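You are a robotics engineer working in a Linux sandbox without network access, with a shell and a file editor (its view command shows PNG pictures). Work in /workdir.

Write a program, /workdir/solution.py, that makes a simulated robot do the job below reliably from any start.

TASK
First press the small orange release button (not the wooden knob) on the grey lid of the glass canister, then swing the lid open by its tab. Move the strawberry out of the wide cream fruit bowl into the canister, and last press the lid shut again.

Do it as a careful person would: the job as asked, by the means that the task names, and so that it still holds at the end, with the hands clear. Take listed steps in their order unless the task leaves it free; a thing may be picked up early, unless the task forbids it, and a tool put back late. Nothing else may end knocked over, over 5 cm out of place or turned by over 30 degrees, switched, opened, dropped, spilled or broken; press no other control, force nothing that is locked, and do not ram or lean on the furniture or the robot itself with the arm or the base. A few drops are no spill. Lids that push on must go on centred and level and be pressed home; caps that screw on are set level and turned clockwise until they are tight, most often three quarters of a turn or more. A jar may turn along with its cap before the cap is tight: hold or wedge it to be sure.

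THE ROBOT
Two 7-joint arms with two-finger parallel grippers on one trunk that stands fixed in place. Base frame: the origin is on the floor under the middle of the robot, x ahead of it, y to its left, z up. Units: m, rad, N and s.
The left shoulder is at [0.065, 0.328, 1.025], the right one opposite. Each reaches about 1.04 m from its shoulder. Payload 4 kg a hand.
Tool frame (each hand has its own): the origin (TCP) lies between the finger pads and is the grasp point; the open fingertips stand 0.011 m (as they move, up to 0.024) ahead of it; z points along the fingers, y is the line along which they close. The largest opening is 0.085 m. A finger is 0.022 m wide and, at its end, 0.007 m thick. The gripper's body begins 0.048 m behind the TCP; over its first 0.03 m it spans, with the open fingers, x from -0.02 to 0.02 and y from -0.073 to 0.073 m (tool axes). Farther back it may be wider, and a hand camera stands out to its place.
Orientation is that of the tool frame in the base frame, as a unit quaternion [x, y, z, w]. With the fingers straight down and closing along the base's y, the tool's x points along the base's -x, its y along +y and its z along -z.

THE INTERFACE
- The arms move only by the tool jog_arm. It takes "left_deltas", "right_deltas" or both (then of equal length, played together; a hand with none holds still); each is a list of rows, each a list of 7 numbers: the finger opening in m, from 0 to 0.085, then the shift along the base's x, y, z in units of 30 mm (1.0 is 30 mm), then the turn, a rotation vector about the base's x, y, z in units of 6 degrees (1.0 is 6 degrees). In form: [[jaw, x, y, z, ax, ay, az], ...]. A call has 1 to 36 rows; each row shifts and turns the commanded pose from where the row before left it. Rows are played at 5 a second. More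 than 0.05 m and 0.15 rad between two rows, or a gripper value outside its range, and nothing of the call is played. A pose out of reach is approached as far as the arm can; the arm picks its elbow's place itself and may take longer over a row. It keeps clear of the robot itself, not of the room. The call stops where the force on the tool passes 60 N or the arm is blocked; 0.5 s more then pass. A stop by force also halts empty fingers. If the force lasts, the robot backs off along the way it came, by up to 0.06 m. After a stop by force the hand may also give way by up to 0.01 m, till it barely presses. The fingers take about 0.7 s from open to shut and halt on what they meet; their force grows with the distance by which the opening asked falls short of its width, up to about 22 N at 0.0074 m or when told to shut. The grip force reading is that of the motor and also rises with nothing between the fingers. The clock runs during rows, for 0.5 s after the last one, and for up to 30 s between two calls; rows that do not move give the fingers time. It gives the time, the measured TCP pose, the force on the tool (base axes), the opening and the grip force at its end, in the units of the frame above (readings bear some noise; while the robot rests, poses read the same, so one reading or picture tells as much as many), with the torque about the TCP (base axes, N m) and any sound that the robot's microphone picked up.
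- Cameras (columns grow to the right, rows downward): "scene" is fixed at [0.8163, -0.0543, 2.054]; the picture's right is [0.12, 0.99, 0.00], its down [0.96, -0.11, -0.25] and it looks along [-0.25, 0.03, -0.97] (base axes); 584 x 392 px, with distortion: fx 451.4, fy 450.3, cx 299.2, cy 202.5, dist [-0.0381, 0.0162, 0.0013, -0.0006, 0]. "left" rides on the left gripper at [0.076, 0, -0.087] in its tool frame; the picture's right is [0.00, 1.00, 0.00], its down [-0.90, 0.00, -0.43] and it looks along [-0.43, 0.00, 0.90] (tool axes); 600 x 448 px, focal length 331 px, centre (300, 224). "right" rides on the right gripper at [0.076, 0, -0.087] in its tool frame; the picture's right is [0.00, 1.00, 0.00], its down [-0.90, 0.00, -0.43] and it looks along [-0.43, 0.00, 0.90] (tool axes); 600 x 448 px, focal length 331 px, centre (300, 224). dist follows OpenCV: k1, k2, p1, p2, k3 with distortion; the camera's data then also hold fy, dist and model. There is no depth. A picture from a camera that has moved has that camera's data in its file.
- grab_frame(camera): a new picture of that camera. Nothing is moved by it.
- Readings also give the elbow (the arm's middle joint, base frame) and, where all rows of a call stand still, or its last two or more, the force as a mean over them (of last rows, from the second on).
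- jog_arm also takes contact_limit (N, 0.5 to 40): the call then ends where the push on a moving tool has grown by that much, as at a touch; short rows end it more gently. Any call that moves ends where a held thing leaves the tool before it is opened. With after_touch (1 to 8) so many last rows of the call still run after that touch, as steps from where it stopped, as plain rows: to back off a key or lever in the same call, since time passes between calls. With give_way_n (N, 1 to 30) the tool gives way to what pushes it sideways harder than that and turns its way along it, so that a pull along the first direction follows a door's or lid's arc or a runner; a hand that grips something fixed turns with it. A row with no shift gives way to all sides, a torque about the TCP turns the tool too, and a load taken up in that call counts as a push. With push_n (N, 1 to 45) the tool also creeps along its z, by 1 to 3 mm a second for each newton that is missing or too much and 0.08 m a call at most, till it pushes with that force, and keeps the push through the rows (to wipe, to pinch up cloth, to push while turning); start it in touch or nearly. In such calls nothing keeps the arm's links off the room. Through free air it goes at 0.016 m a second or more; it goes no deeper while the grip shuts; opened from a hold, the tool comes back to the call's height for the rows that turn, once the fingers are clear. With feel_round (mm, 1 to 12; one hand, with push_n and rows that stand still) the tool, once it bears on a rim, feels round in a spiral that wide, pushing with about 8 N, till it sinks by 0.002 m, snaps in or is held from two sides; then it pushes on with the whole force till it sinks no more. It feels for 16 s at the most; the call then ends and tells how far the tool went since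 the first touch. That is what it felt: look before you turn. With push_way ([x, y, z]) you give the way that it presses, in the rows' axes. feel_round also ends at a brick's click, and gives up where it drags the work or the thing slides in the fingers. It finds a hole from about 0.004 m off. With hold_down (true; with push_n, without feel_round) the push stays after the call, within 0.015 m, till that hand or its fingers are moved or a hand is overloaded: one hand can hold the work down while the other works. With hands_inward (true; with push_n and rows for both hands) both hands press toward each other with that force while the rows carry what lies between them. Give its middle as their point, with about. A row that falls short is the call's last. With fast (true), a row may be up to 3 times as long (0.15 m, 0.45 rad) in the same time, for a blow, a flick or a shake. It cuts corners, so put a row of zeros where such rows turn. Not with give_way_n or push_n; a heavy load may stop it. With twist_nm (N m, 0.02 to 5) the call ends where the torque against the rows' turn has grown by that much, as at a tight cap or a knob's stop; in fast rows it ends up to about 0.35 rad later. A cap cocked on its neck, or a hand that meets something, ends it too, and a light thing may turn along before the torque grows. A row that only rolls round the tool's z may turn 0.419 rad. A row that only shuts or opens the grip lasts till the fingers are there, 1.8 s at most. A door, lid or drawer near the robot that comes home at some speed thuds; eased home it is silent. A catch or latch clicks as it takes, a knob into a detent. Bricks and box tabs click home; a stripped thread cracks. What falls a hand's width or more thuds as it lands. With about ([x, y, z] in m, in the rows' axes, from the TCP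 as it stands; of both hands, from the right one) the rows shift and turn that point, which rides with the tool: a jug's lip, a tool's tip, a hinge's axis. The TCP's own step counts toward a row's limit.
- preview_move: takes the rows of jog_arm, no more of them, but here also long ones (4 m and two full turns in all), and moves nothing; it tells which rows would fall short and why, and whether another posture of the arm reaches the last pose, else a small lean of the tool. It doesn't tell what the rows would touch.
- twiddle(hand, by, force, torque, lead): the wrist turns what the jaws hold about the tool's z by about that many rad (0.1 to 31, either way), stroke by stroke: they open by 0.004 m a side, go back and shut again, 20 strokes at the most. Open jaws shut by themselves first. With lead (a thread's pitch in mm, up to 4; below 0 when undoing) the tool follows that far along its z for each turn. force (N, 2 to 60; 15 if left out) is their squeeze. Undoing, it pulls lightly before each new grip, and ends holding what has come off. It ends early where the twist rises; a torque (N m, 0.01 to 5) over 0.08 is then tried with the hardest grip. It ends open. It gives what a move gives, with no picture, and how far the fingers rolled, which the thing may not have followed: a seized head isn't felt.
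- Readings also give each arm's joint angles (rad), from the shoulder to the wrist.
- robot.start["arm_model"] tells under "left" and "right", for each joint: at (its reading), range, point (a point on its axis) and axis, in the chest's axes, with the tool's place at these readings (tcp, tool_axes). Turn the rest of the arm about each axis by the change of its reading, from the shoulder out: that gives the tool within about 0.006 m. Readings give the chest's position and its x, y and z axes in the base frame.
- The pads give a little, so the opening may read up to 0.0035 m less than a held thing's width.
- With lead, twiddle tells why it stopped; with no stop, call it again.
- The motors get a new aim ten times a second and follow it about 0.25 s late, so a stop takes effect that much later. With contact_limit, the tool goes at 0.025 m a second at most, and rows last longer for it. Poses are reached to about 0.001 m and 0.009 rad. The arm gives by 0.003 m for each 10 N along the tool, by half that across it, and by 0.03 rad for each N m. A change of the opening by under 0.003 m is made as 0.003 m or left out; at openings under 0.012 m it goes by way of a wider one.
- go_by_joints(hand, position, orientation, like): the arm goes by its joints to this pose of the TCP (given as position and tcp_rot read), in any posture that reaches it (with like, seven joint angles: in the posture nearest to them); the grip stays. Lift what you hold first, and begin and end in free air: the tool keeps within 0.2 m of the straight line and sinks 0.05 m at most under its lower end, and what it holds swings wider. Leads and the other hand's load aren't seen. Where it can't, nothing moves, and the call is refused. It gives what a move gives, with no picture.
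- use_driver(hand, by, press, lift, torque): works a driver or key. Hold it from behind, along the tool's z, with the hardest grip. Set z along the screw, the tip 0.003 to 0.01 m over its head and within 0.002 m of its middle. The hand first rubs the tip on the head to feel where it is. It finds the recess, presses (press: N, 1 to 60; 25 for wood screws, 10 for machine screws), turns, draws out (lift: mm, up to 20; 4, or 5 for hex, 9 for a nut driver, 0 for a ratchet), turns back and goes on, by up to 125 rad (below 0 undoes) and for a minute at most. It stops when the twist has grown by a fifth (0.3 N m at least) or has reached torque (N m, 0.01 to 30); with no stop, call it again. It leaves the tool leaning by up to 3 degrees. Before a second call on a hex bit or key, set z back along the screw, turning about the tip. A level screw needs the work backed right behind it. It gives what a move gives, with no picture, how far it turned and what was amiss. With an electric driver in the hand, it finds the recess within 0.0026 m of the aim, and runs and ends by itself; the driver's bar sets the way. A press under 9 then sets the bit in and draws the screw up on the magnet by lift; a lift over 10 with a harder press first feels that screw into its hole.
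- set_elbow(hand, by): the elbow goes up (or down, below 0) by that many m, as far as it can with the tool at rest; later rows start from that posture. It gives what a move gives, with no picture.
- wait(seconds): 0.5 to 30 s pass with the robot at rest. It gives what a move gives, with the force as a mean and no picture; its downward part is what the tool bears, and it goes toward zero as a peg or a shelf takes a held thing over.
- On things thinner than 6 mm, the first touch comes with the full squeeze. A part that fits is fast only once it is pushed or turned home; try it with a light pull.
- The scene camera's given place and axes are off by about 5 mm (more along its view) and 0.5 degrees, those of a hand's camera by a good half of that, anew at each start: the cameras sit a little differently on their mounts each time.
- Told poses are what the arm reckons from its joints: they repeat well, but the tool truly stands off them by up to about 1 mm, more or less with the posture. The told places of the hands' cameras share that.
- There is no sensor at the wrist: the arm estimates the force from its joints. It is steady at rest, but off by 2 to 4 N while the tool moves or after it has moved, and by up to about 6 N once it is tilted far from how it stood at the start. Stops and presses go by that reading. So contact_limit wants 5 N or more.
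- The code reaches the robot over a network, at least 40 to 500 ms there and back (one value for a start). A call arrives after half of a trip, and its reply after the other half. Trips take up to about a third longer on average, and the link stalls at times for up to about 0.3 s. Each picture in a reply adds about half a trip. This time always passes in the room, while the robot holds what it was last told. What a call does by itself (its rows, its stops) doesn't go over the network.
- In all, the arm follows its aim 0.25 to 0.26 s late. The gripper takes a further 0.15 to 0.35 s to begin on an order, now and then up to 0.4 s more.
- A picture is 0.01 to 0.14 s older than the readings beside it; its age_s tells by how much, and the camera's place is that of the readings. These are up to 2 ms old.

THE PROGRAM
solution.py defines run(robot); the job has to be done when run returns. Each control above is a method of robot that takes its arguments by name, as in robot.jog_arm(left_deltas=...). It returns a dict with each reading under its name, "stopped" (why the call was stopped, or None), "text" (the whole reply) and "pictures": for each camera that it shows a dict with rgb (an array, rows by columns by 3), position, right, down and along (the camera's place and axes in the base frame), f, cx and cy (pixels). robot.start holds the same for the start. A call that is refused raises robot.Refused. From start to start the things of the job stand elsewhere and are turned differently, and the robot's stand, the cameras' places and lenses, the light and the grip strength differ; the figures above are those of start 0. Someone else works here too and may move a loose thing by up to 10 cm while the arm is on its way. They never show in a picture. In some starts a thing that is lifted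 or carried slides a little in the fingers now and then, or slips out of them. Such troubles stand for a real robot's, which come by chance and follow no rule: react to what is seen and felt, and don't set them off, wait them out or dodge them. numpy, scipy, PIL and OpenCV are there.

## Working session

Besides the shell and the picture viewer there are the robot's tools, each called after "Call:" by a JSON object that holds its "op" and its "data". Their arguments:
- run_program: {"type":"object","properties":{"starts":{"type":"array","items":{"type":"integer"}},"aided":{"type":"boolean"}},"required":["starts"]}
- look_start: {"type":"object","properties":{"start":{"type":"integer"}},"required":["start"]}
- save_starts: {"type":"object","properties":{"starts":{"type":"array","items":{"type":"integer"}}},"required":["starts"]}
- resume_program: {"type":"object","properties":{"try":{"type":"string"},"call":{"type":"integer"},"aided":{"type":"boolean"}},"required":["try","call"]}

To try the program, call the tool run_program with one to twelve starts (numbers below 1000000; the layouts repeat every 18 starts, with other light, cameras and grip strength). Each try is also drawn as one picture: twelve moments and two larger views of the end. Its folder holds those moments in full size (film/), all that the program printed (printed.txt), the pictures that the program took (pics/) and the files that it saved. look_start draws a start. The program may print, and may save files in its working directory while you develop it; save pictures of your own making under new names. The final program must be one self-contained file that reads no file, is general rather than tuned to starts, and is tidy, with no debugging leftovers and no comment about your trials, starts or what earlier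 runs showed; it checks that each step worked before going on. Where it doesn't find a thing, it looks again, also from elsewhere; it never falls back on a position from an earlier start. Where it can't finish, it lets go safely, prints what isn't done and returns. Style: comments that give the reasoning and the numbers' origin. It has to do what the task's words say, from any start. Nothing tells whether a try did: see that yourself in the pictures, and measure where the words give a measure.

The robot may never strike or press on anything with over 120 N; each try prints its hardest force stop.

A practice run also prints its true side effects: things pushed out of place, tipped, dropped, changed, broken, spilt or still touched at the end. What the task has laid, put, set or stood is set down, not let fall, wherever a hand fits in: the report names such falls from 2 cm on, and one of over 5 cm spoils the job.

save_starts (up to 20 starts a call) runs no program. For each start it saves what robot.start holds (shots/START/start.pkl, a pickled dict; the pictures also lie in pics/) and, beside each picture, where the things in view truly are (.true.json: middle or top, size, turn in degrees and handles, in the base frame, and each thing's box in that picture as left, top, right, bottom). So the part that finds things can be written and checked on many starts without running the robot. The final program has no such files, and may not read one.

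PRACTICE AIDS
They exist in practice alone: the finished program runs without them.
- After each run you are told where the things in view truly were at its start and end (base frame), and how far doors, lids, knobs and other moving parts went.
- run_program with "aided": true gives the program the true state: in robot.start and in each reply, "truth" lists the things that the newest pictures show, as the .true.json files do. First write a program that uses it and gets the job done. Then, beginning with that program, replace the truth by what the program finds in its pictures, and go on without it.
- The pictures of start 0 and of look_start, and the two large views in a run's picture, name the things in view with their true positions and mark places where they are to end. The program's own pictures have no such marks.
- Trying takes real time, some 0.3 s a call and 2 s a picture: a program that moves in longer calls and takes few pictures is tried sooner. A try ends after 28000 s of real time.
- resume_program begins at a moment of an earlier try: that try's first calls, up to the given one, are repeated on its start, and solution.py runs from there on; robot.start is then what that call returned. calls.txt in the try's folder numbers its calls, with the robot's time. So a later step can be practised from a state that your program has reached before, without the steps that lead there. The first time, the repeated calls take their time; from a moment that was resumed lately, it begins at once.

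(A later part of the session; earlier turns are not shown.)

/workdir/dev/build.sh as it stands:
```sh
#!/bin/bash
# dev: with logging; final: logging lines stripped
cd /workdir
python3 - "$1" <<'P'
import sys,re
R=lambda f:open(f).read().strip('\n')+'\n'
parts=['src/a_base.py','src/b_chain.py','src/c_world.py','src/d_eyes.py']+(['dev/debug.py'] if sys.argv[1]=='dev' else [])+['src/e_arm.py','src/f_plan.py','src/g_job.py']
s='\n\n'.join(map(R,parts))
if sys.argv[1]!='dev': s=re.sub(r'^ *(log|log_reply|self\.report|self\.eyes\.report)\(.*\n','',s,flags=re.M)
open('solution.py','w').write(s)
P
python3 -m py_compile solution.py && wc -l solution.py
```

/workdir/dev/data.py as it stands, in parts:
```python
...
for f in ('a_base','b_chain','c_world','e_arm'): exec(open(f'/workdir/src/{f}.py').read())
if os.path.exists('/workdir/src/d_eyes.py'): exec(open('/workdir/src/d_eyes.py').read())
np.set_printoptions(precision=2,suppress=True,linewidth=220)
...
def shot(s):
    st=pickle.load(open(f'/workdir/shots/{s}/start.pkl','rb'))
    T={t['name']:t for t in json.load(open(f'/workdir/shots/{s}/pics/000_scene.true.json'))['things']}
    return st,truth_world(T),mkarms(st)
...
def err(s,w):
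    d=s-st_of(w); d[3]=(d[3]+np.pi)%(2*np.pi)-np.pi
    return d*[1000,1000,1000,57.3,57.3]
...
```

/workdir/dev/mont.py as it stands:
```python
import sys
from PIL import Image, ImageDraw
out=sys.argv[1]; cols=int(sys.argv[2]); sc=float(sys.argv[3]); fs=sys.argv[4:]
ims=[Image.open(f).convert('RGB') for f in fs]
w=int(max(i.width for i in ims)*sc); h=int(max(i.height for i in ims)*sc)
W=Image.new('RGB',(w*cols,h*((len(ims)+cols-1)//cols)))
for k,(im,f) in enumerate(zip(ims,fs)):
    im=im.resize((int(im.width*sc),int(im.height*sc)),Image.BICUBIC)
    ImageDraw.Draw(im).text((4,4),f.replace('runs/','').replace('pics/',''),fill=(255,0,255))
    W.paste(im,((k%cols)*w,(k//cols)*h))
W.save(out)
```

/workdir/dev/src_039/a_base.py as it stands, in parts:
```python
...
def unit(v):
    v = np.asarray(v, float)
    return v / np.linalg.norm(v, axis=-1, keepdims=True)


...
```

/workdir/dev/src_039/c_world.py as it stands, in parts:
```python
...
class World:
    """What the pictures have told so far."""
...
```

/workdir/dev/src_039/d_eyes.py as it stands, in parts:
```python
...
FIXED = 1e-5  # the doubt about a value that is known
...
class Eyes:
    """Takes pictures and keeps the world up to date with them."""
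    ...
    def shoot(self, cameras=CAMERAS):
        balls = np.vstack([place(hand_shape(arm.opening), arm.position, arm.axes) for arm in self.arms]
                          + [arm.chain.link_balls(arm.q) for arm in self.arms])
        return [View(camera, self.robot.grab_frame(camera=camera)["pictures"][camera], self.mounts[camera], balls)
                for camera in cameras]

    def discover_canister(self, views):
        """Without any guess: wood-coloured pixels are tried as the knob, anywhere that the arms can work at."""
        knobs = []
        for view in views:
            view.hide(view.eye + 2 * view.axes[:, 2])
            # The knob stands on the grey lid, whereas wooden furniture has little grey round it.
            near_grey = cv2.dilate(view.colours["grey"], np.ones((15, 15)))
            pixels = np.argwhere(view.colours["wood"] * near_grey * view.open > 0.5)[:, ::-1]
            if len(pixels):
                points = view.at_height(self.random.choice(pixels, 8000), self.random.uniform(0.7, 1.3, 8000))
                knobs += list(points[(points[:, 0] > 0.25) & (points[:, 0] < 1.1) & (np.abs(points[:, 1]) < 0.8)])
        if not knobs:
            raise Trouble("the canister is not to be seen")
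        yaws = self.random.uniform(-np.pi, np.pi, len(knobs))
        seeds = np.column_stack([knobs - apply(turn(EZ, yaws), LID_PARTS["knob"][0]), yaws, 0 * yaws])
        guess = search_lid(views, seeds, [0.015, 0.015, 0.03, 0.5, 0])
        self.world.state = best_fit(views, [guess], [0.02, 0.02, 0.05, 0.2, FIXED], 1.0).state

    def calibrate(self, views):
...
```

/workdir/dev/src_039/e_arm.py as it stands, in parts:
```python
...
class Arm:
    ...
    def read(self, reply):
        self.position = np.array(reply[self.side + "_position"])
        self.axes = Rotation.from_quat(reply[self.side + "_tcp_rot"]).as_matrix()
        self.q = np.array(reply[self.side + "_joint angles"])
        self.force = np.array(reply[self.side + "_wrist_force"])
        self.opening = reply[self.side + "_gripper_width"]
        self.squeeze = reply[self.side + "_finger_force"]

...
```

Call:
{"op": "run_program", "data": {"starts": [20023,20024,20025,20027,20029,20032,20031,20017,20021,20022,20019,20033], "aided": false}}

```text
start 20023: the program ran to its end; ended at 454 s after 262 calls; force stops 0; side effects: none; picture: runs/039_start20023/film.png
truly, at the start (base frame, m): canister vent button middle [0.651, -0.152, 1.067], slid to -0.0 (shut 0.0, open 0.003); canister lid middle [0.69, -0.161, 1.055], turned to -0.0 degrees (shut 0.0, open 100.0); hulled strawberry middle [0.885, 0.175, 0.936], turned -45.0 degrees; vacuum canister middle [0.691, -0.162, 0.979], turned -156.0 degrees; canister pump middle [0.697, -0.176, 1.115], slid to -0.0 (shut 0.0, open 0.028)
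truly, at the end (base frame, m): canister vent button middle [0.651, -0.15, 1.067], slid to -0.0 (shut 0.0, open 0.003); canister lid middle [0.69, -0.159, 1.055], turned to -0.0 degrees (shut 0.0, open 100.0); hulled strawberry middle [0.675, -0.181, 0.932], turned -86.0 degrees; vacuum canister middle [0.691, -0.159, 0.979], turned -156.0 degrees; canister pump middle [0.697, -0.173, 1.115], slid to -0.0 (shut 0.0, open 0.028); stoneware fruit bowl middle [0.928, 0.218, 0.948], turned -45.0 degrees
truly, parts that move: canister vent button slides from 0 (shut) to 3 (open) mm: -0 at the start, -0 to 3 on the way, -0 at the end; canister lid turns from 0 (shut) to 100 (open) degrees: -0 at the start, -0 to 97 on the way, -0 at the end; canister pump slides from 0 (shut) to 28 (open) mm: -0 at the start, -0 to -0 on the way, -0 at the end
Done.

start 20024: the program ran to its end; ended at 383 s after 262 calls; force stops 0; side effects: none; picture: runs/039_start20024/film.png
truly, at the start (base frame, m): canister vent button middle [0.571, -0.087, 1.067], slid to -0.0 (shut 0.0, open 0.003); canister lid middle [0.576, -0.127, 1.055], turned to -0.0 degrees (shut 0.0, open 100.0); hulled strawberry middle [0.801, 0.189, 0.936], turned -45.0 degrees; vacuum canister middle [0.575, -0.128, 0.979], turned 132.0 degrees; canister pump middle [0.564, -0.138, 1.115], slid to -0.0 (shut 0.0, open 0.028)
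truly, at the end (base frame, m): canister vent button middle [0.573, -0.086, 1.067], slid to -0.0 (shut 0.0, open 0.003); canister lid middle [0.577, -0.127, 1.055], turned to -0.0 degrees (shut 0.0, open 100.0); hulled strawberry middle [0.599, -0.158, 0.932], turned -123.0 degrees; vacuum canister middle [0.576, -0.127, 0.979], turned 131.0 degrees; canister pump middle [0.565, -0.137, 1.115], slid to -0.0 (shut 0.0, open 0.028)
truly, parts that move: canister vent button slides from 0 (shut) to 3 (open) mm: -0 at the start, -0 to 3 on the way, -0 at the end; canister lid turns from 0 (shut) to 100 (open) degrees: -0 at the start, -0 to 96.5 on the way, -0 at the end; canister pump slides from 0 (shut) to 28 (open) mm: -0 at the start, -0 to -0 on the way, -0 at the end
Done.

start 20025: the program ran to its end; ended at 367 s after 259 calls; force stops 0; side effects: none; picture: runs/039_start20025/film.png
truly, at the start (base frame, m): canister lid middle [0.493, 0.087, 1.055], turned to -0.0 degrees (shut 0.0, open 100.0); hulled strawberry middle [0.913, -0.135, 0.936], turned -135.0 degrees; vacuum canister middle [0.492, 0.088, 0.979], turned 24.0 degrees; canister pump middle [0.486, 0.101, 1.115], slid to -0.0 (shut 0.0, open 0.028)
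truly, at the end (base frame, m): canister vent button middle [0.533, 0.078, 1.067], slid to -0.0 (shut 0.0, open 0.003); canister lid middle [0.493, 0.087, 1.055], turned to -0.0 degrees (shut 0.0, open 100.0); hulled strawberry middle [0.499, 0.097, 0.934], turned -111.0 degrees; vacuum canister middle [0.492, 0.088, 0.979], turned 24.0 degrees; canister pump middle [0.486, 0.101, 1.115], slid to -0.0 (shut 0.0, open 0.028)
truly, parts that move: canister lid turns from 0 (shut) to 100 (open) degrees: -0 at the start, -0 to 95.9 on the way, -0 at the end; canister pump slides from 0 (shut) to 28 (open) mm: -0 at the start, -0 to -0 on the way, -0 at the end; canister vent button slides from 0 (shut) to 3 (open) mm: -0 at the start, -0 to 3 on the way, -0 at the end; island top drawer slides from 0 (shut) to 440 (open) mm: 0 at the start, 0 to 0 on the way, 0 at the end
Trouble: the canister is not to be seen.
Done.

start 20027: the program ran to its end; ended at 477 s after 267 calls; force stops 0; side effects: none; picture: runs/039_start20027/film.png
truly, at the start (base frame, m): canister vent button middle [0.538, 0.01, 1.067], slid to -0.0 (shut 0.0, open 0.003); canister lid middle [0.573, -0.012, 1.055], turned to -0.0 degrees (shut 0.0, open 100.0); hulled strawberry middle [0.789, 0.05, 0.936], turned -90.0 degrees; vacuum canister middle [0.573, -0.013, 0.979], turned -176.0 degrees; canister pump middle [0.574, -0.028, 1.115], slid to -0.0 (shut 0.0, open 0.028)
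truly, at the end (base frame, m): canister vent button middle [0.54, 0.01, 1.067], slid to -0.0 (shut 0.0, open 0.003); canister lid middle [0.574, -0.012, 1.055], turned to -0.0 degrees (shut 0.0, open 100.0); vacuum canister middle [0.574, -0.013, 0.979], turned -176.0 degrees; canister pump middle [0.575, -0.028, 1.115], slid to -0.0 (shut 0.0, open 0.028); stoneware fruit bowl middle [0.849, 0.05, 0.948], turned -90.0 degrees
truly, parts that move: canister vent button slides from 0 (shut) to 3 (open) mm: -0 at the start, -0 to 3 on the way, -0 at the end; canister lid turns from 0 (shut) to 100 (open) degrees: -0 at the start, -0 to 97.3 on the way, -0 at the end; canister pump slides from 0 (shut) to 28 (open) mm: -0 at the start, -0 to -0 on the way, -0 at the end
Done.

start 20029: the program ran to its end; ended at 352 s after 222 calls; force stops 0; side effects: none; picture: runs/039_start20029/film.png
truly, at the start (base frame, m): canister vent button middle [0.659, -0.056, 1.067], slid to -0.0 (shut 0.0, open 0.003); canister lid middle [0.679, -0.091, 1.055], turned to -0.0 degrees (shut 0.0, open 100.0); hulled strawberry middle [0.739, 0.251, 0.936], turned -45.0 degrees; vacuum canister middle [0.679, -0.092, 0.979], turned 156.0 degrees; canister pump middle [0.673, -0.106, 1.115], slid to -0.0 (shut 0.0, open 0.028)
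truly, at the end (base frame, m): canister vent button middle [0.66, -0.055, 1.067], slid to -0.0 (shut 0.0, open 0.003); canister lid middle [0.68, -0.091, 1.055], turned to -0.0 degrees (shut 0.0, open 100.0); hulled strawberry middle [0.692, -0.109, 0.934], turned -124.0 degrees; vacuum canister middle [0.68, -0.091, 0.979], turned 156.0 degrees; canister pump middle [0.673, -0.105, 1.115], slid to -0.0 (shut 0.0, open 0.028); stoneware fruit bowl middle [0.781, 0.293, 0.948], turned -45.0 degrees
truly, parts that move: canister vent button slides from 0 (shut) to 3 (open) mm: -0 at the start, -0 to 3 on the way, -0 at the end; canister lid turns from 0 (shut) to 100 (open) degrees: -0 at the start, -0 to 97 on the way, -0 at the end; canister pump slides from 0 (shut) to 28 (open) mm: -0 at the start, -0 to -0 on the way, -0 at the end
Done.

start 20032: the program ran to its end; ended at 411 s after 235 calls; force stops 0; side effects: none; picture: runs/039_start20032/film.png
truly, at the start (base frame, m): canister vent button middle [0.594, -0.054, 1.067], slid to -0.0 (shut 0.0, open 0.003); canister lid middle [0.554, -0.062, 1.055], turned to -0.0 degrees (shut 0.0, open 100.0); hulled strawberry middle [0.8, -0.014, 0.936], turned -90.0 degrees; vacuum canister middle [0.553, -0.061, 0.979], turned 47.0 degrees; canister pump middle [0.542, -0.051, 1.115], slid to -0.0 (shut 0.0, open 0.028)
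truly, at the end (base frame, m): canister vent button middle [0.597, -0.058, 1.067], slid to -0.0 (shut 0.0, open 0.003); canister lid middle [0.556, -0.064, 1.055], turned to -0.0 degrees (shut 0.0, open 100.0); hulled strawberry middle [0.544, -0.061, 0.934], turned -121.0 degrees; vacuum canister middle [0.555, -0.063, 0.979], turned 44.0 degrees; canister pump middle [0.545, -0.052, 1.115], slid to -0.0 (shut 0.0, open 0.028); stoneware fruit bowl middle [0.86, -0.014, 0.948], turned -90.0 degrees
truly, parts that move: canister vent button slides from 0 (shut) to 3 (open) mm: -0 at the start, -0 to 3 on the way, -0 at the end; canister lid turns from 0 (shut) to 100 (open) degrees: -0 at the start, -0 to 97.1 on the way, -0 at the end; canister pump slides from 0 (shut) to 28 (open) mm: -0 at the start, -0 to -0 on the way, -0 at the end
Done.

start 20031: the program ran to its end; ended at 400 s after 264 calls; force stops 0; side effects: none; picture: runs/039_start20031/film.png
truly, at the start (base frame, m): canister vent button middle [0.605, -0.113, 1.067], slid to -0.0 (shut 0.0, open 0.003); canister lid middle [0.639, -0.092, 1.055], turned to -0.0 degrees (shut 0.0, open 100.0); hulled strawberry middle [0.934, 0.1, 0.936], turned -90.0 degrees; vacuum canister middle [0.64, -0.092, 0.979], turned -112.0 degrees; canister pump middle [0.654, -0.098, 1.115], slid to -0.0 (shut 0.0, open 0.028)
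truly, at the end (base frame, m): canister vent button middle [0.605, -0.113, 1.067], slid to -0.0 (shut 0.0, open 0.003); canister lid middle [0.639, -0.091, 1.055], turned to -0.0 degrees (shut 0.0, open 100.0); hulled strawberry middle [0.641, -0.103, 0.934], turned -165.0 degrees; vacuum canister middle [0.64, -0.092, 0.979], turned -112.0 degrees; canister pump middle [0.654, -0.097, 1.115], slid to -0.0 (shut 0.0, open 0.028)
truly, parts that move: canister vent button slides from 0 (shut) to 3 (open) mm: -0 at the start, -0 to 3 on the way, -0 at the end; canister lid turns from 0 (shut) to 100 (open) degrees: -0 at the start, -0 to 96 on the way, -0 at the end; canister pump slides from 0 (shut) to 28 (open) mm: -0 at the start, -0 to -0 on the way, -0 at the end; island top drawer slides from 0 (shut) to 440 (open) mm: 0 at the start, 0 to 0 on the way, 0 at the end; island middle drawer slides from 0 (shut) to 440 (open) mm: 0 at the start, 0 to 0 on the way, 0 at the end
Done.

start 20017: the program ran to its end; ended at 355 s after 248 calls; force stops 0; side effects: none; picture: runs/039_start20017/film.png
truly, at the start (base frame, m): canister vent button middle [0.562, -0.011, 1.067], slid to -0.0 (shut 0.0, open 0.003); canister lid middle [0.522, -0.015, 1.055], turned to -0.0 degrees (shut 0.0, open 100.0); hulled strawberry middle [0.834, 0.15, 0.936], turned -90.0 degrees; vacuum canister middle [0.521, -0.014, 0.979], turned 41.0 degrees; canister pump middle [0.511, -0.003, 1.115], slid to -0.0 (shut 0.0, open 0.028)
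truly, at the end (base frame, m): canister vent button middle [0.563, -0.012, 1.067], slid to -0.0 (shut 0.0, open 0.003); canister lid middle [0.522, -0.015, 1.055], turned to -0.0 degrees (shut 0.0, open 100.0); hulled strawberry middle [0.513, -0.025, 0.935], turned -57.0 degrees; vacuum canister middle [0.521, -0.014, 0.979], turned 41.0 degrees; canister pump middle [0.511, -0.003, 1.115], slid to -0.0 (shut 0.0, open 0.028); stoneware fruit bowl middle [0.894, 0.15, 0.948], turned -90.0 degrees
truly, parts that move: canister vent button slides from 0 (shut) to 3 (open) mm: -0 at the start, -0 to 3 on the way, -0 at the end; canister lid turns from 0 (shut) to 100 (open) degrees: -0 at the start, -0 to 96.5 on the way, -0 at the end; canister pump slides from 0 (shut) to 28 (open) mm: -0 at the start, -0 to -0 on the way, -0 at the end; island top drawer slides from 0 (shut) to 440 (open) mm: 0 at the start, 0 to 0 on the way, 0 at the end
Done.

start 20021: the program ran to its end; ended at 383 s after 239 calls; force stops 0; side effects: none; picture: runs/039_start20021/film.png
truly, at the start (base frame, m): canister vent button middle [0.681, 0.061, 1.067], slid to -0.0 (shut 0.0, open 0.003); canister lid middle [0.64, 0.068, 1.055], turned to -0.0 degrees (shut 0.0, open 100.0); hulled strawberry middle [0.87, -0.049, 0.936], turned -135.0 degrees; vacuum canister middle [0.64, 0.069, 0.979], turned 27.0 degrees; canister pump middle [0.633, 0.082, 1.115], slid to -0.0 (shut 0.0, open 0.028)
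truly, at the end (base frame, m): canister vent button middle [0.682, 0.061, 1.067], slid to -0.0 (shut 0.0, open 0.003); canister lid middle [0.641, 0.067, 1.055], turned to -0.0 degrees (shut 0.0, open 100.0); hulled strawberry middle [0.655, 0.05, 0.93], turned 126.0 degrees; vacuum canister middle [0.641, 0.068, 0.979], turned 27.0 degrees; canister pump middle [0.634, 0.081, 1.115], slid to -0.0 (shut 0.0, open 0.028); stoneware fruit bowl middle [0.913, -0.091, 0.948], turned -135.0 degrees
truly, parts that move: canister vent button slides from 0 (shut) to 3 (open) mm: -0 at the start, -0 to 3 on the way, -0 at the end; canister lid turns from 0 (shut) to 100 (open) degrees: -0 at the start, -0 to 96.9 on the way, -0 at the end; canister pump slides from 0 (shut) to 28 (open) mm: -0 at the start, -0 to -0 on the way, -0 at the end
Done.

start 20022: the program ran to its end; ended at 396 s after 278 calls; force stops 0; side effects: none; picture: runs/039_start20022/film.png
truly, at the start (base frame, m): canister vent button middle [0.542, -0.039, 1.067], slid to -0.0 (shut 0.0, open 0.003); canister lid middle [0.575, -0.063, 1.055], turned to -0.0 degrees (shut 0.0, open 100.0); hulled strawberry middle [0.701, 0.135, 0.936], turned -45.0 degrees; vacuum canister middle [0.575, -0.064, 0.979], turned 179.0 degrees; canister pump middle [0.575, -0.079, 1.115], slid to -0.0 (shut 0.0, open 0.028); stoneware fruit bowl middle [0.743, 0.177, 0.948], turned -45.0 degrees
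truly, at the end (base frame, m): canister vent button middle [0.543, -0.039, 1.067], slid to -0.0 (shut 0.0, open 0.003); canister lid middle [0.575, -0.063, 1.055], turned to -0.0 degrees (shut 0.0, open 100.0); vacuum canister middle [0.575, -0.064, 0.979], turned 179.0 degrees; canister pump middle [0.575, -0.079, 1.115], slid to -0.0 (shut 0.0, open 0.028); stoneware fruit bowl middle [0.743, 0.177, 0.948], turned -45.0 degrees
truly, parts that move: canister vent button slides from 0 (shut) to 3 (open) mm: -0 at the start, -0 to 3 on the way, -0 at the end; canister lid turns from 0 (shut) to 100 (open) degrees: -0 at the start, -0 to 97.2 on the way, -0 at the end; canister pump slides from 0 (shut) to 28 (open) mm: -0 at the start, -0 to -0 on the way, -0 at the end
Done.

start 20019: the program ran to its end; ended at 421 s after 236 calls; force stops 0; side effects: none; picture: runs/039_start20019/film.png
truly, at the start (base frame, m): canister vent button middle [0.627, -0.124, 1.067], slid to -0.0 (shut 0.0, open 0.003); canister lid middle [0.601, -0.092, 1.055], turned to -0.0 degrees (shut 0.0, open 100.0); hulled strawberry middle [0.728, 0.163, 0.936], turned -45.0 degrees; vacuum canister middle [0.602, -0.091, 0.979], turned -16.0 degrees; canister pump middle [0.606, -0.077, 1.115], slid to -0.0 (shut 0.0, open 0.028)
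truly, at the end (base frame, m): canister vent button middle [0.627, -0.125, 1.067], slid to -0.0 (shut 0.0, open 0.003); canister lid middle [0.602, -0.093, 1.055], turned to -0.0 degrees (shut 0.0, open 100.0); vacuum canister middle [0.602, -0.092, 0.979], turned -16.0 degrees; canister pump middle [0.606, -0.077, 1.115], slid to -0.0 (shut 0.0, open 0.028); stoneware fruit bowl middle [0.771, 0.205, 0.948], turned -45.0 degrees
truly, parts that move: canister vent button slides from 0 (shut) to 3 (open) mm: -0 at the start, -0 to 3 on the way, -0 at the end; canister lid turns from 0 (shut) to 100 (open) degrees: -0 at the start, -0 to 96.7 on the way, -0 at the end; canister pump slides from 0 (shut) to 28 (open) mm: -0 at the start, -0 to -0 on the way, -0 at the end
Done.

start 20033: the program ran to its end; ended at 389 s after 238 calls; force stops 0; side effects: none; picture: runs/039_start20033/film.png
truly, at the start (base frame, m): canister vent button middle [0.52, 0.16, 1.067], slid to -0.0 (shut 0.0, open 0.003); canister lid middle [0.558, 0.147, 1.055], turned to -0.0 degrees (shut 0.0, open 100.0); hulled strawberry middle [0.821, -0.098, 0.936], turned -135.0 degrees; vacuum canister middle [0.559, 0.146, 0.979], turned -163.0 degrees; canister pump middle [0.563, 0.131, 1.115], slid to -0.0 (shut 0.0, open 0.028)
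truly, at the end (base frame, m): canister vent button middle [0.521, 0.16, 1.067], slid to -0.0 (shut 0.0, open 0.003); canister lid middle [0.559, 0.147, 1.055], turned to -0.0 degrees (shut 0.0, open 100.0); vacuum canister middle [0.559, 0.146, 0.979], turned -163.0 degrees; canister pump middle [0.564, 0.131, 1.115], slid to -0.0 (shut 0.0, open 0.028)
truly, parts that move: canister vent button slides from 0 (shut) to 3 (open) mm: -0 at the start, -0 to 3 on the way, -0 at the end; canister lid turns from 0 (shut) to 100 (open) degrees: -0 at the start, -0 to 96.6 on the way, -0 at the end; canister pump slides from 0 (shut) to 28 (open) mm: -0 at the start, -0 to -0 on the way, -0 at the end; island top drawer slides from 0 (shut) to 440 (open) mm: 0 at the start, 0 to 0 on the way, 0 at the end
Done.
```

```bash
cd /workdir && ls runs/039_start20027/pics | grep png | tail -20 | tr '\n' ' '; echo; F=""; for s in 20027 20022 20019 20033; do L=($(ls runs/039_start$s/pics/*_scene.png)); n=${#L[@]}; F="$F ${L[$((n-7))]}"; F="$F $(ls runs/039_start$s/pics/*_left.png | tail -1) $(ls runs/039_start$s/pics/*_right.png | tail -1)"; done; python3 dev/mont.py /tmp/m1.png 3 0.7 $F; sed -n 1,16p runs/039_start20025/calls.txt | tr '\n' ';'; python3 dev/mont.py /tmp/m2.png 3 0.7 $(ls runs/039_start20025/pics/*.png | head -9); ls runs/039_start20025/pics/*.png | head -9
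```

```text
244_left.png 245_right.png 246_scene.png 247_left.png 248_right.png 261_scene.png 262_left.png 263_right.png 272_scene.png 273_left.png 274_right.png 285_scene.png 286_left.png 287_right.png 289_scene.png 290_left.png 291_right.png 296_scene.png 297_left.png 298_right.png 
1 0.1 s grab_frame;2 0.2 s grab_frame;3 0.3 s grab_frame;4 3.0 s jog_arm;5 4.7 s jog_arm;6 4.8 s grab_frame;7 4.8 s grab_frame;8 5.0 s grab_frame;9 8.4 s go_by_joints;10 10.8 s go_by_joints;11 13.1 s go_by_joints;12 15.4 s go_by_joints;13 17.9 s go_by_joints;14 20.1 s go_by_joints;15 21.3 s go_by_joints;16 23.9 s go_by_joints;runs/039_start20025/pics/000_left.png
runs/039_start20025/pics/000_right.png
runs/039_start20025/pics/000_scene.png
runs/039_start20025/pics/001_scene.png
runs/039_start20025/pics/002_left.png
runs/039_start20025/pics/003_right.png
runs/039_start20025/pics/006_scene.png
runs/039_start20025/pics/007_left.png
runs/039_start20025/pics/008_right.png
```

View /tmp/m1.png

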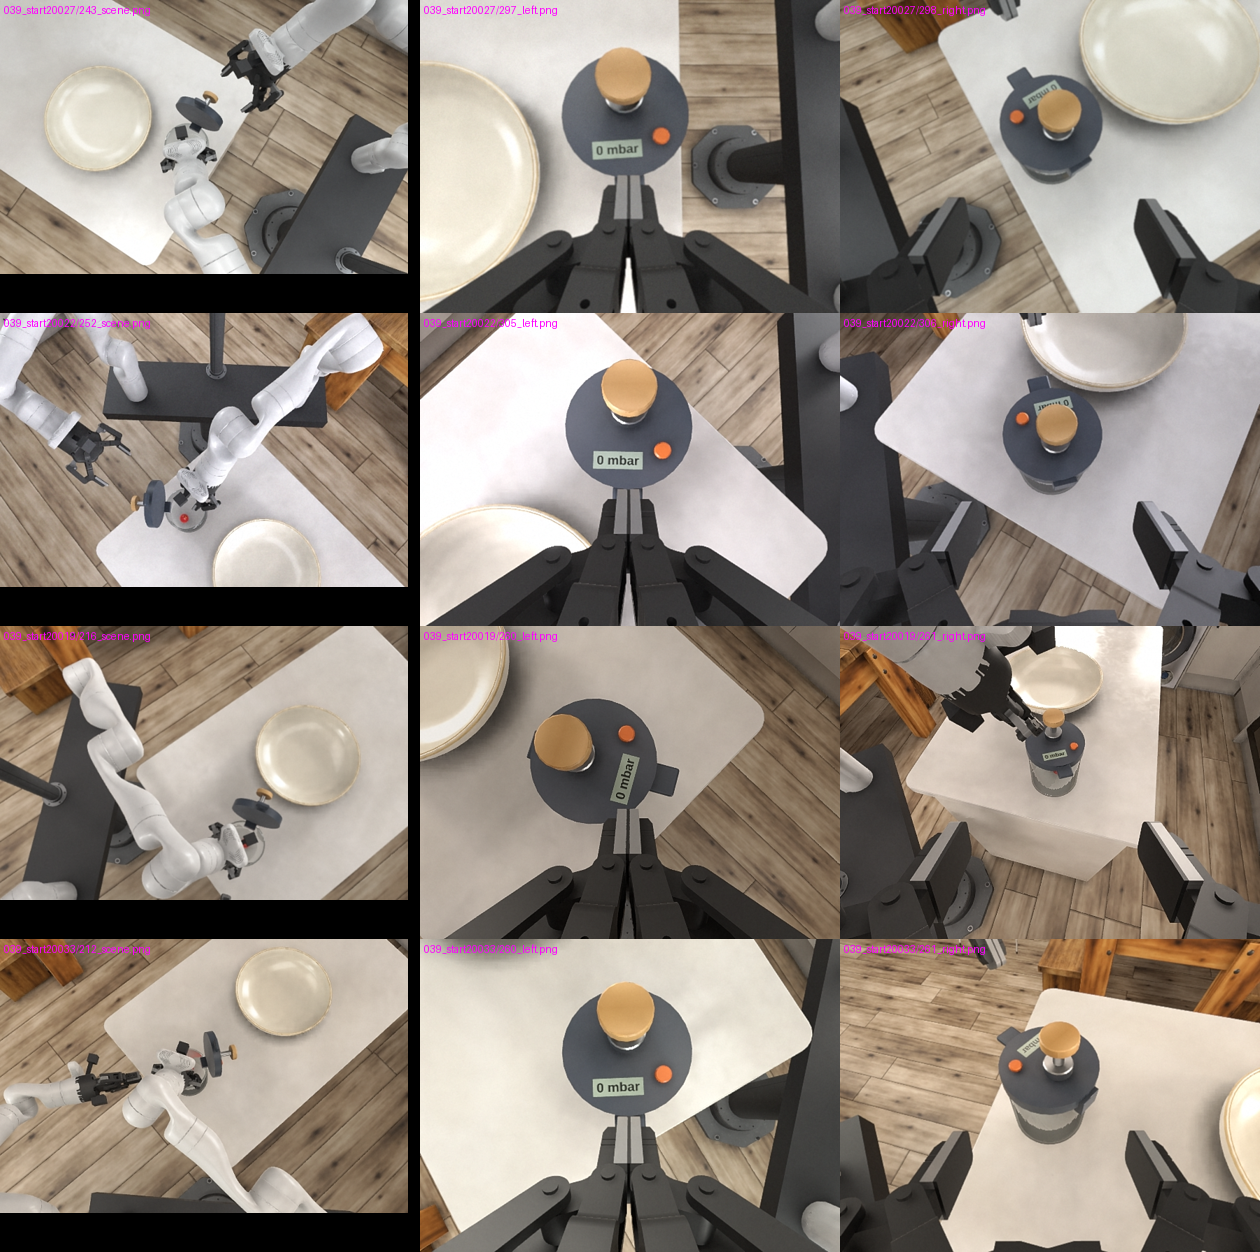

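View /tmp/m2.png

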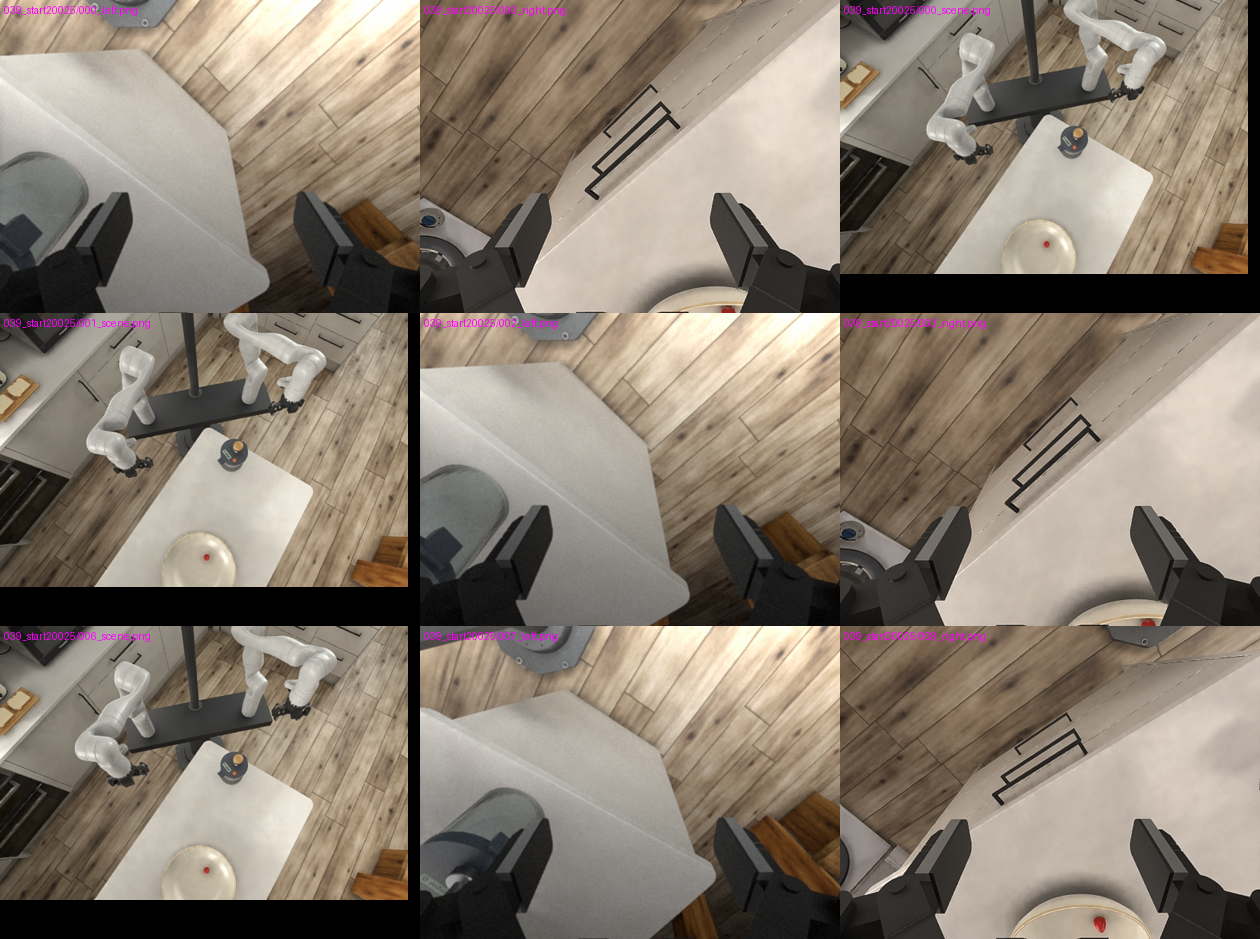

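```bash
cd /workdir && F=""; for s in 20027 20022 20019 20033; do L=($(ls runs/039_start$s/pics/*_scene.png)); n=${#L[@]}; k=$(basename ${L[$((n-6))]} | cut -c1-3); F="$F $(ls runs/039_start$s/pics/*.png | grep -A2 "/${k}_scene" | tail -2)"; done; python3 dev/mont.py /tmp/m1.png 4 0.5 $F; cat dev/t_disc.py
```

```text
exec(open('/workdir/dev/data.py').read())
LOG=[]
def log(*a): pass
Eyes.report=lambda s,t:None
_bf=best_fit
def best_fit(*a):
    f=_bf(*a); LOG.append((f.hits.sum(),f.points.sum())); return f
for s in eval(sys.argv[1]):
    st,tw,arms=shot(s); w=World()
    rb=SimpleNamespace(grab_frame=lambda camera:st); e=Eyes(rb,arms,w)
    try: e.discover_canister(e.shoot()); print(s,LOG[-1],round(LOG[-1][0]/LOG[-1][1],2),err(w.state,tw).round(0),flush=True)
    except Trouble as t: print(s,'TROUBLE',t)
```

View /tmp/m1.png

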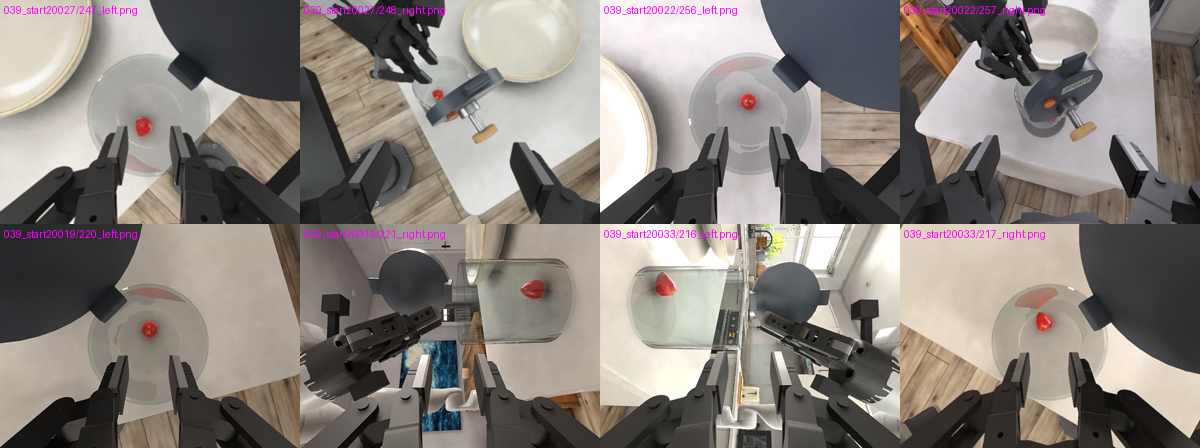

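Call:
{"op": "save_starts", "data": {"starts": [20025,30006,30007,30008,30009,30010,30011,30012,30013,30014,30015,30016,30017,30018,30019,30020,30021,30022,30023,30033]}}

```text
shots/20025: start.pkl, pics/000_scene.true.json, pics/000_right.true.json, pics/000_left.true.json
shots/30006: start.pkl, pics/000_scene.true.json, pics/000_right.true.json, pics/000_left.true.json
shots/30007: start.pkl, pics/000_scene.true.json, pics/000_right.true.json, pics/000_left.true.json
shots/30008: start.pkl, pics/000_scene.true.json, pics/000_right.true.json, pics/000_left.true.json
shots/30009: start.pkl, pics/000_scene.true.json, pics/000_right.true.json, pics/000_left.true.json
shots/30010: start.pkl, pics/000_scene.true.json, pics/000_right.true.json, pics/000_left.true.json
shots/30011: start.pkl, pics/000_scene.true.json, pics/000_right.true.json, pics/000_left.true.json
shots/30012: start.pkl, pics/000_scene.true.json, pics/000_right.true.json, pics/000_left.true.json
shots/30013: start.pkl, pics/000_scene.true.json, pics/000_right.true.json, pics/000_left.true.json
shots/30014: start.pkl, pics/000_scene.true.json, pics/000_right.true.json, pics/000_left.true.json
shots/30015: start.pkl, pics/000_scene.true.json, pics/000_right.true.json, pics/000_left.true.json
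shots/30016: start.pkl, pics/000_scene.true.json, pics/000_right.true.json, pics/000_left.true.json
shots/30017: start.pkl, pics/000_scene.true.json, pics/000_right.true.json, pics/000_left.true.json
shots/30018: start.pkl, pics/000_scene.true.json, pics/000_right.true.json, pics/000_left.true.json
shots/30019: start.pkl, pics/000_scene.true.json, pics/000_right.true.json, pics/000_left.true.json
shots/30020: start.pkl, pics/000_scene.true.json, pics/000_right.true.json, pics/000_left.true.json
shots/30021: start.pkl, pics/000_scene.true.json, pics/000_right.true.json, pics/000_left.true.json
shots/30022: start.pkl, pics/000_scene.true.json, pics/000_right.true.json, pics/000_left.true.json
shots/30023: start.pkl, pics/000_scene.true.json, pics/000_right.true.json, pics/000_left.true.json
shots/30033: start.pkl, pics/000_scene.true.json, pics/000_right.true.json, pics/000_left.true.json
```

```bash
cd /workdir && cat > dev/t_disc.py <<'P'
exec(open('/workdir/dev/data.py').read())
LOG=[]
def log(*a): pass
Eyes.report=lambda s,t:None
_fc=fit_canister
def fit_canister(v,g,*a):
    f=_fc(v,g,*a); LOG.append((f.hits.tolist(),f.points.tolist(),err(g,tw).round(0).tolist())); return f
for s in eval(sys.argv[1]):
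    st,tw,arms=shot(s); w=World()
    rb=SimpleNamespace(grab_frame=lambda camera:st); e=Eyes(rb,arms,w)
    for k in range(int(sys.argv[2])):
        try: e.discover_canister(e.shoot()); print(s,LOG[-1],round(sum(LOG[-1][0])/sum(LOG[-1][1]),2),err(w.state,tw).round(0),flush=True)
        except Trouble as t: print(s,'TROUBLE',LOG[-1])
P
python3 dev/t_disc.py '[20025]' 5; python3 dev/t_disc.py 'list(range(30006,30024))+[30033]' 1
```

```text
20025 TROUBLE ([45, 6, 0], [62.5, 89.0, 0.0], [-17.0, 20.0, -60.0, -6.0, 0.0])
20025 TROUBLE ([44, 6, 0], [62.5, 89.0, 0.0], [-17.0, 19.0, -62.0, -6.0, 0.0])
20025 TROUBLE ([43, 7, 0], [62.5, 91.0, 0.0], [-17.0, 19.0, -62.0, -6.0, 0.0])
20025 TROUBLE ([43, 6, 0], [62.5, 89.0, 0.0], [-17.0, 20.0, -62.0, -6.0, 0.0])
20025 TROUBLE ([44, 6, 0], [62.5, 90.0, 0.0], [-18.0, 19.0, -61.0, -6.0, 0.0])
30006 ([104, 0, 0], [105.5, 1.0, 0.0], [6.0, 7.0, -2.0, -4.0, 0.0]) 0.98 [ 3.  3. -1. -0. -0.]
30007 ([100, 8, 6], [106.5, 11.0, 13.5], [-22.0, 6.0, -41.0, -4.0, 0.0]) 0.87 [-5.  5. -4. -0. -0.]
30008 ([80, 6, 10], [88.0, 6.5, 8.0], [-8.0, -3.0, -33.0, -4.0, 0.0]) 0.94 [-4. -3.  4. -1.  0.]
30009 ([113, 0, 21], [109.5, 2.5, 11.5], [-3.0, 6.0, 12.0, -4.0, 0.0]) 1.09 [ 2.  7. -4. -0. -0.]
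30010 ([106, 7, 14], [115.0, 4.5, 9.0], [-3.0, 2.0, 1.0, -4.0, 0.0]) 0.99 [-2.  0.  3. -0.  0.]
30011 ([103, 14, 4], [107.0, 7.0, 2.5], [2.0, 3.0, 0.0, -3.0, 0.0]) 1.04 [-1. -0.  3. -0. -0.]
30012 ([108, 0, 21], [104.5, 3.0, 19.0], [-4.0, -7.0, -27.0, -5.0, 0.0]) 1.02 [-2.  2.  5. -0.  0.]
30013 ([101, 0, 20], [91.0, 0.0, 10.0], [4.0, -22.0, -48.0, 2.0, 0.0]) 1.2 [-5. -1.  4.  0. -0.]
30014 ([107, 0, 2], [101.0, 0.0, 13.5], [4.0, -18.0, -37.0, -5.0, 0.0]) 0.95 [  3. -11.  -9.  -0.  -0.]
30015 ([64, 19, 0], [67.5, 32.5, 0.0], [3.0, 1.0, -17.0, 0.0, 0.0]) 0.83 [  5.  -4. -10.   0.  -0.]
30016 ([104, 0, 19], [101.0, 0.0, 9.5], [26.0, 10.0, -64.0, 0.0, 0.0]) 1.11 [ 16.   9. -14.   1.  -0.]
30017 ([120, 5, 6], [120.0, 6.0, 7.0], [13.0, -6.0, -4.0, -5.0, 0.0]) 0.98 [ 8. -3.  1.  0.  0.]
30018 ([111, 15, 0], [108.5, 10.0, 0.0], [1.0, 11.0, 5.0, -4.0, 0.0]) 1.06 [-1.  5.  1. -0. -0.]
30019 ([111, 0, 15], [114.0, 0.0, 12.5], [1.0, -11.0, -10.0, -4.0, 0.0]) 1.0 [ 1. -3.  0.  0.  0.]
30020 ([111, 0, 0], [106.0, 6.0, 9.5], [13.0, 8.0, -66.0, -3.0, 0.0]) 0.91 [  1.   4. -18.  -0.   0.]
30021 ([108, 0, 0], [112.0, 3.0, 0.5], [17.0, 4.0, -57.0, -5.0, 0.0]) 0.94 [ 2.  2. -9. -0.  0.]
30022 ([84, 4, 12], [89.5, 3.0, 9.5], [-11.0, 12.0, -36.0, -3.0, 0.0]) 0.98 [-1.  5.  3.  0.  0.]
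30023 ([93, 44, 0], [100.5, 28.5, 0.0], [-3.0, 2.0, -3.0, -5.0, 0.0]) 1.06 [-1. -1. -4. -0. -0.]
30033 ([69, 10, 0], [73.0, 36.5, 0.0], [1.0, 6.0, -17.0, -3.0, 0.0]) 0.72 [ 1.  2. -8.  1. -0.]
```

```bash
cd /workdir && python3 - <<'P'
def sub(f,a,b):
    f='src/'+f; s=open(f).read(); assert s.count(a)==1,(f,a,s.count(a)); open(f,'w').write(s.replace(a,b))
sub('d_eyes.py','''        self.world.state = best_fit(views, [guess], [0.02, 0.02, 0.05, 0.2, FIXED], 1.0).state
''','''        # Colours tell the distance only to some 6 cm, so the fit begins at several places on the line of sight.
        sight = np.append(unit(views[0].eye - guess[:3]), [0, 0])
        guesses = [guess + nearer * sight for nearer in np.linspace(-0.06, 0.06, 5)]
        self.world.state = best_fit(views, guesses, [0.02, 0.02, 0.05, 0.2, FIXED], 1.0).state
''')
P
cat > dev/t_disc.py <<'P'
exec(open('/workdir/dev/data.py').read())
LOG=[]
def log(*a): pass
Eyes.report=lambda s,t:None
_bf=best_fit
def best_fit(*a):
    f=_bf(*a); LOG.append(f.hits.sum()/f.points.sum()); return f
out=[]
for s in eval(sys.argv[1]):
    st,tw,arms=shot(s); w=World()
    rb=SimpleNamespace(grab_frame=lambda camera:st); e=Eyes(rb,arms,w)
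    try: e.discover_canister(e.shoot()); out.append((s,round(LOG[-1],2),int(np.linalg.norm(err(w.state,tw)[:3]))))
    except Trouble as t: print(s,'TROUBLE')
print(len(out),'lowest share',[(a,float(b),c) for a,b,c in sorted(out,key=lambda x:x[1])[:5]],'largest error',[(a,float(b),c) for a,b,c in sorted(out,key=lambda x:-x[2])[:5]])
P
export OMP_NUM_THREADS=1; (python3 dev/t_disc.py 'sorted(map(int,__import__("os").listdir("shots")))[0::2]' & python3 dev/t_disc.py 'sorted(map(int,__import__("os").listdir("shots")))[1::2]'; wait); python3 dev/t_disc.py '[20025]'
```

```text
39 lowest share [(2, 0.91, 5), (108, 0.93, 4), (128, 0.94, 8), (106, 0.95, 6), (110, 0.96, 5)] largest error [(16, 0.98, 13), (0, 0.97, 12), (30009, 1.11, 10), (30013, 1.21, 10), (4, 1.02, 9)]
39 lowest share [(117, 0.81, 4), (9, 0.86, 12), (133, 0.9, 22), (131, 0.93, 3), (123, 0.97, 9)] largest error [(30016, 1.11, 30), (15, 0.99, 22), (133, 0.9, 22), (103, 1.01, 15), (9, 0.86, 12)]
1 lowest share [(20025, 1.12, 3)] largest error [(20025, 1.12, 3)]
```

```bash
cd /workdir && dev/build.sh final && awk 'length>120' solution.py | wc -l; diff dev/solution_039.py solution.py; rm -rf dev/src_040 && cp -r src dev/src_040 && cp solution.py dev/solution_040.py && md5sum solution.py
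```

```text
1350 solution.py
0
591c591,594
<         self.world.state = best_fit(views, [guess], [0.02, 0.02, 0.05, 0.2, FIXED], 1.0).state
---
>         # Colours tell the distance only to some 6 cm, so the fit begins at several places on the line of sight.
>         sight = np.append(unit(views[0].eye - guess[:3]), [0, 0])
>         guesses = [guess + nearer * sight for nearer in np.linspace(-0.06, 0.06, 5)]
>         self.world.state = best_fit(views, guesses, [0.02, 0.02, 0.05, 0.2, FIXED], 1.0).state
cc5689b576b923d05c2709ecd6bf79e8  solution.py
```

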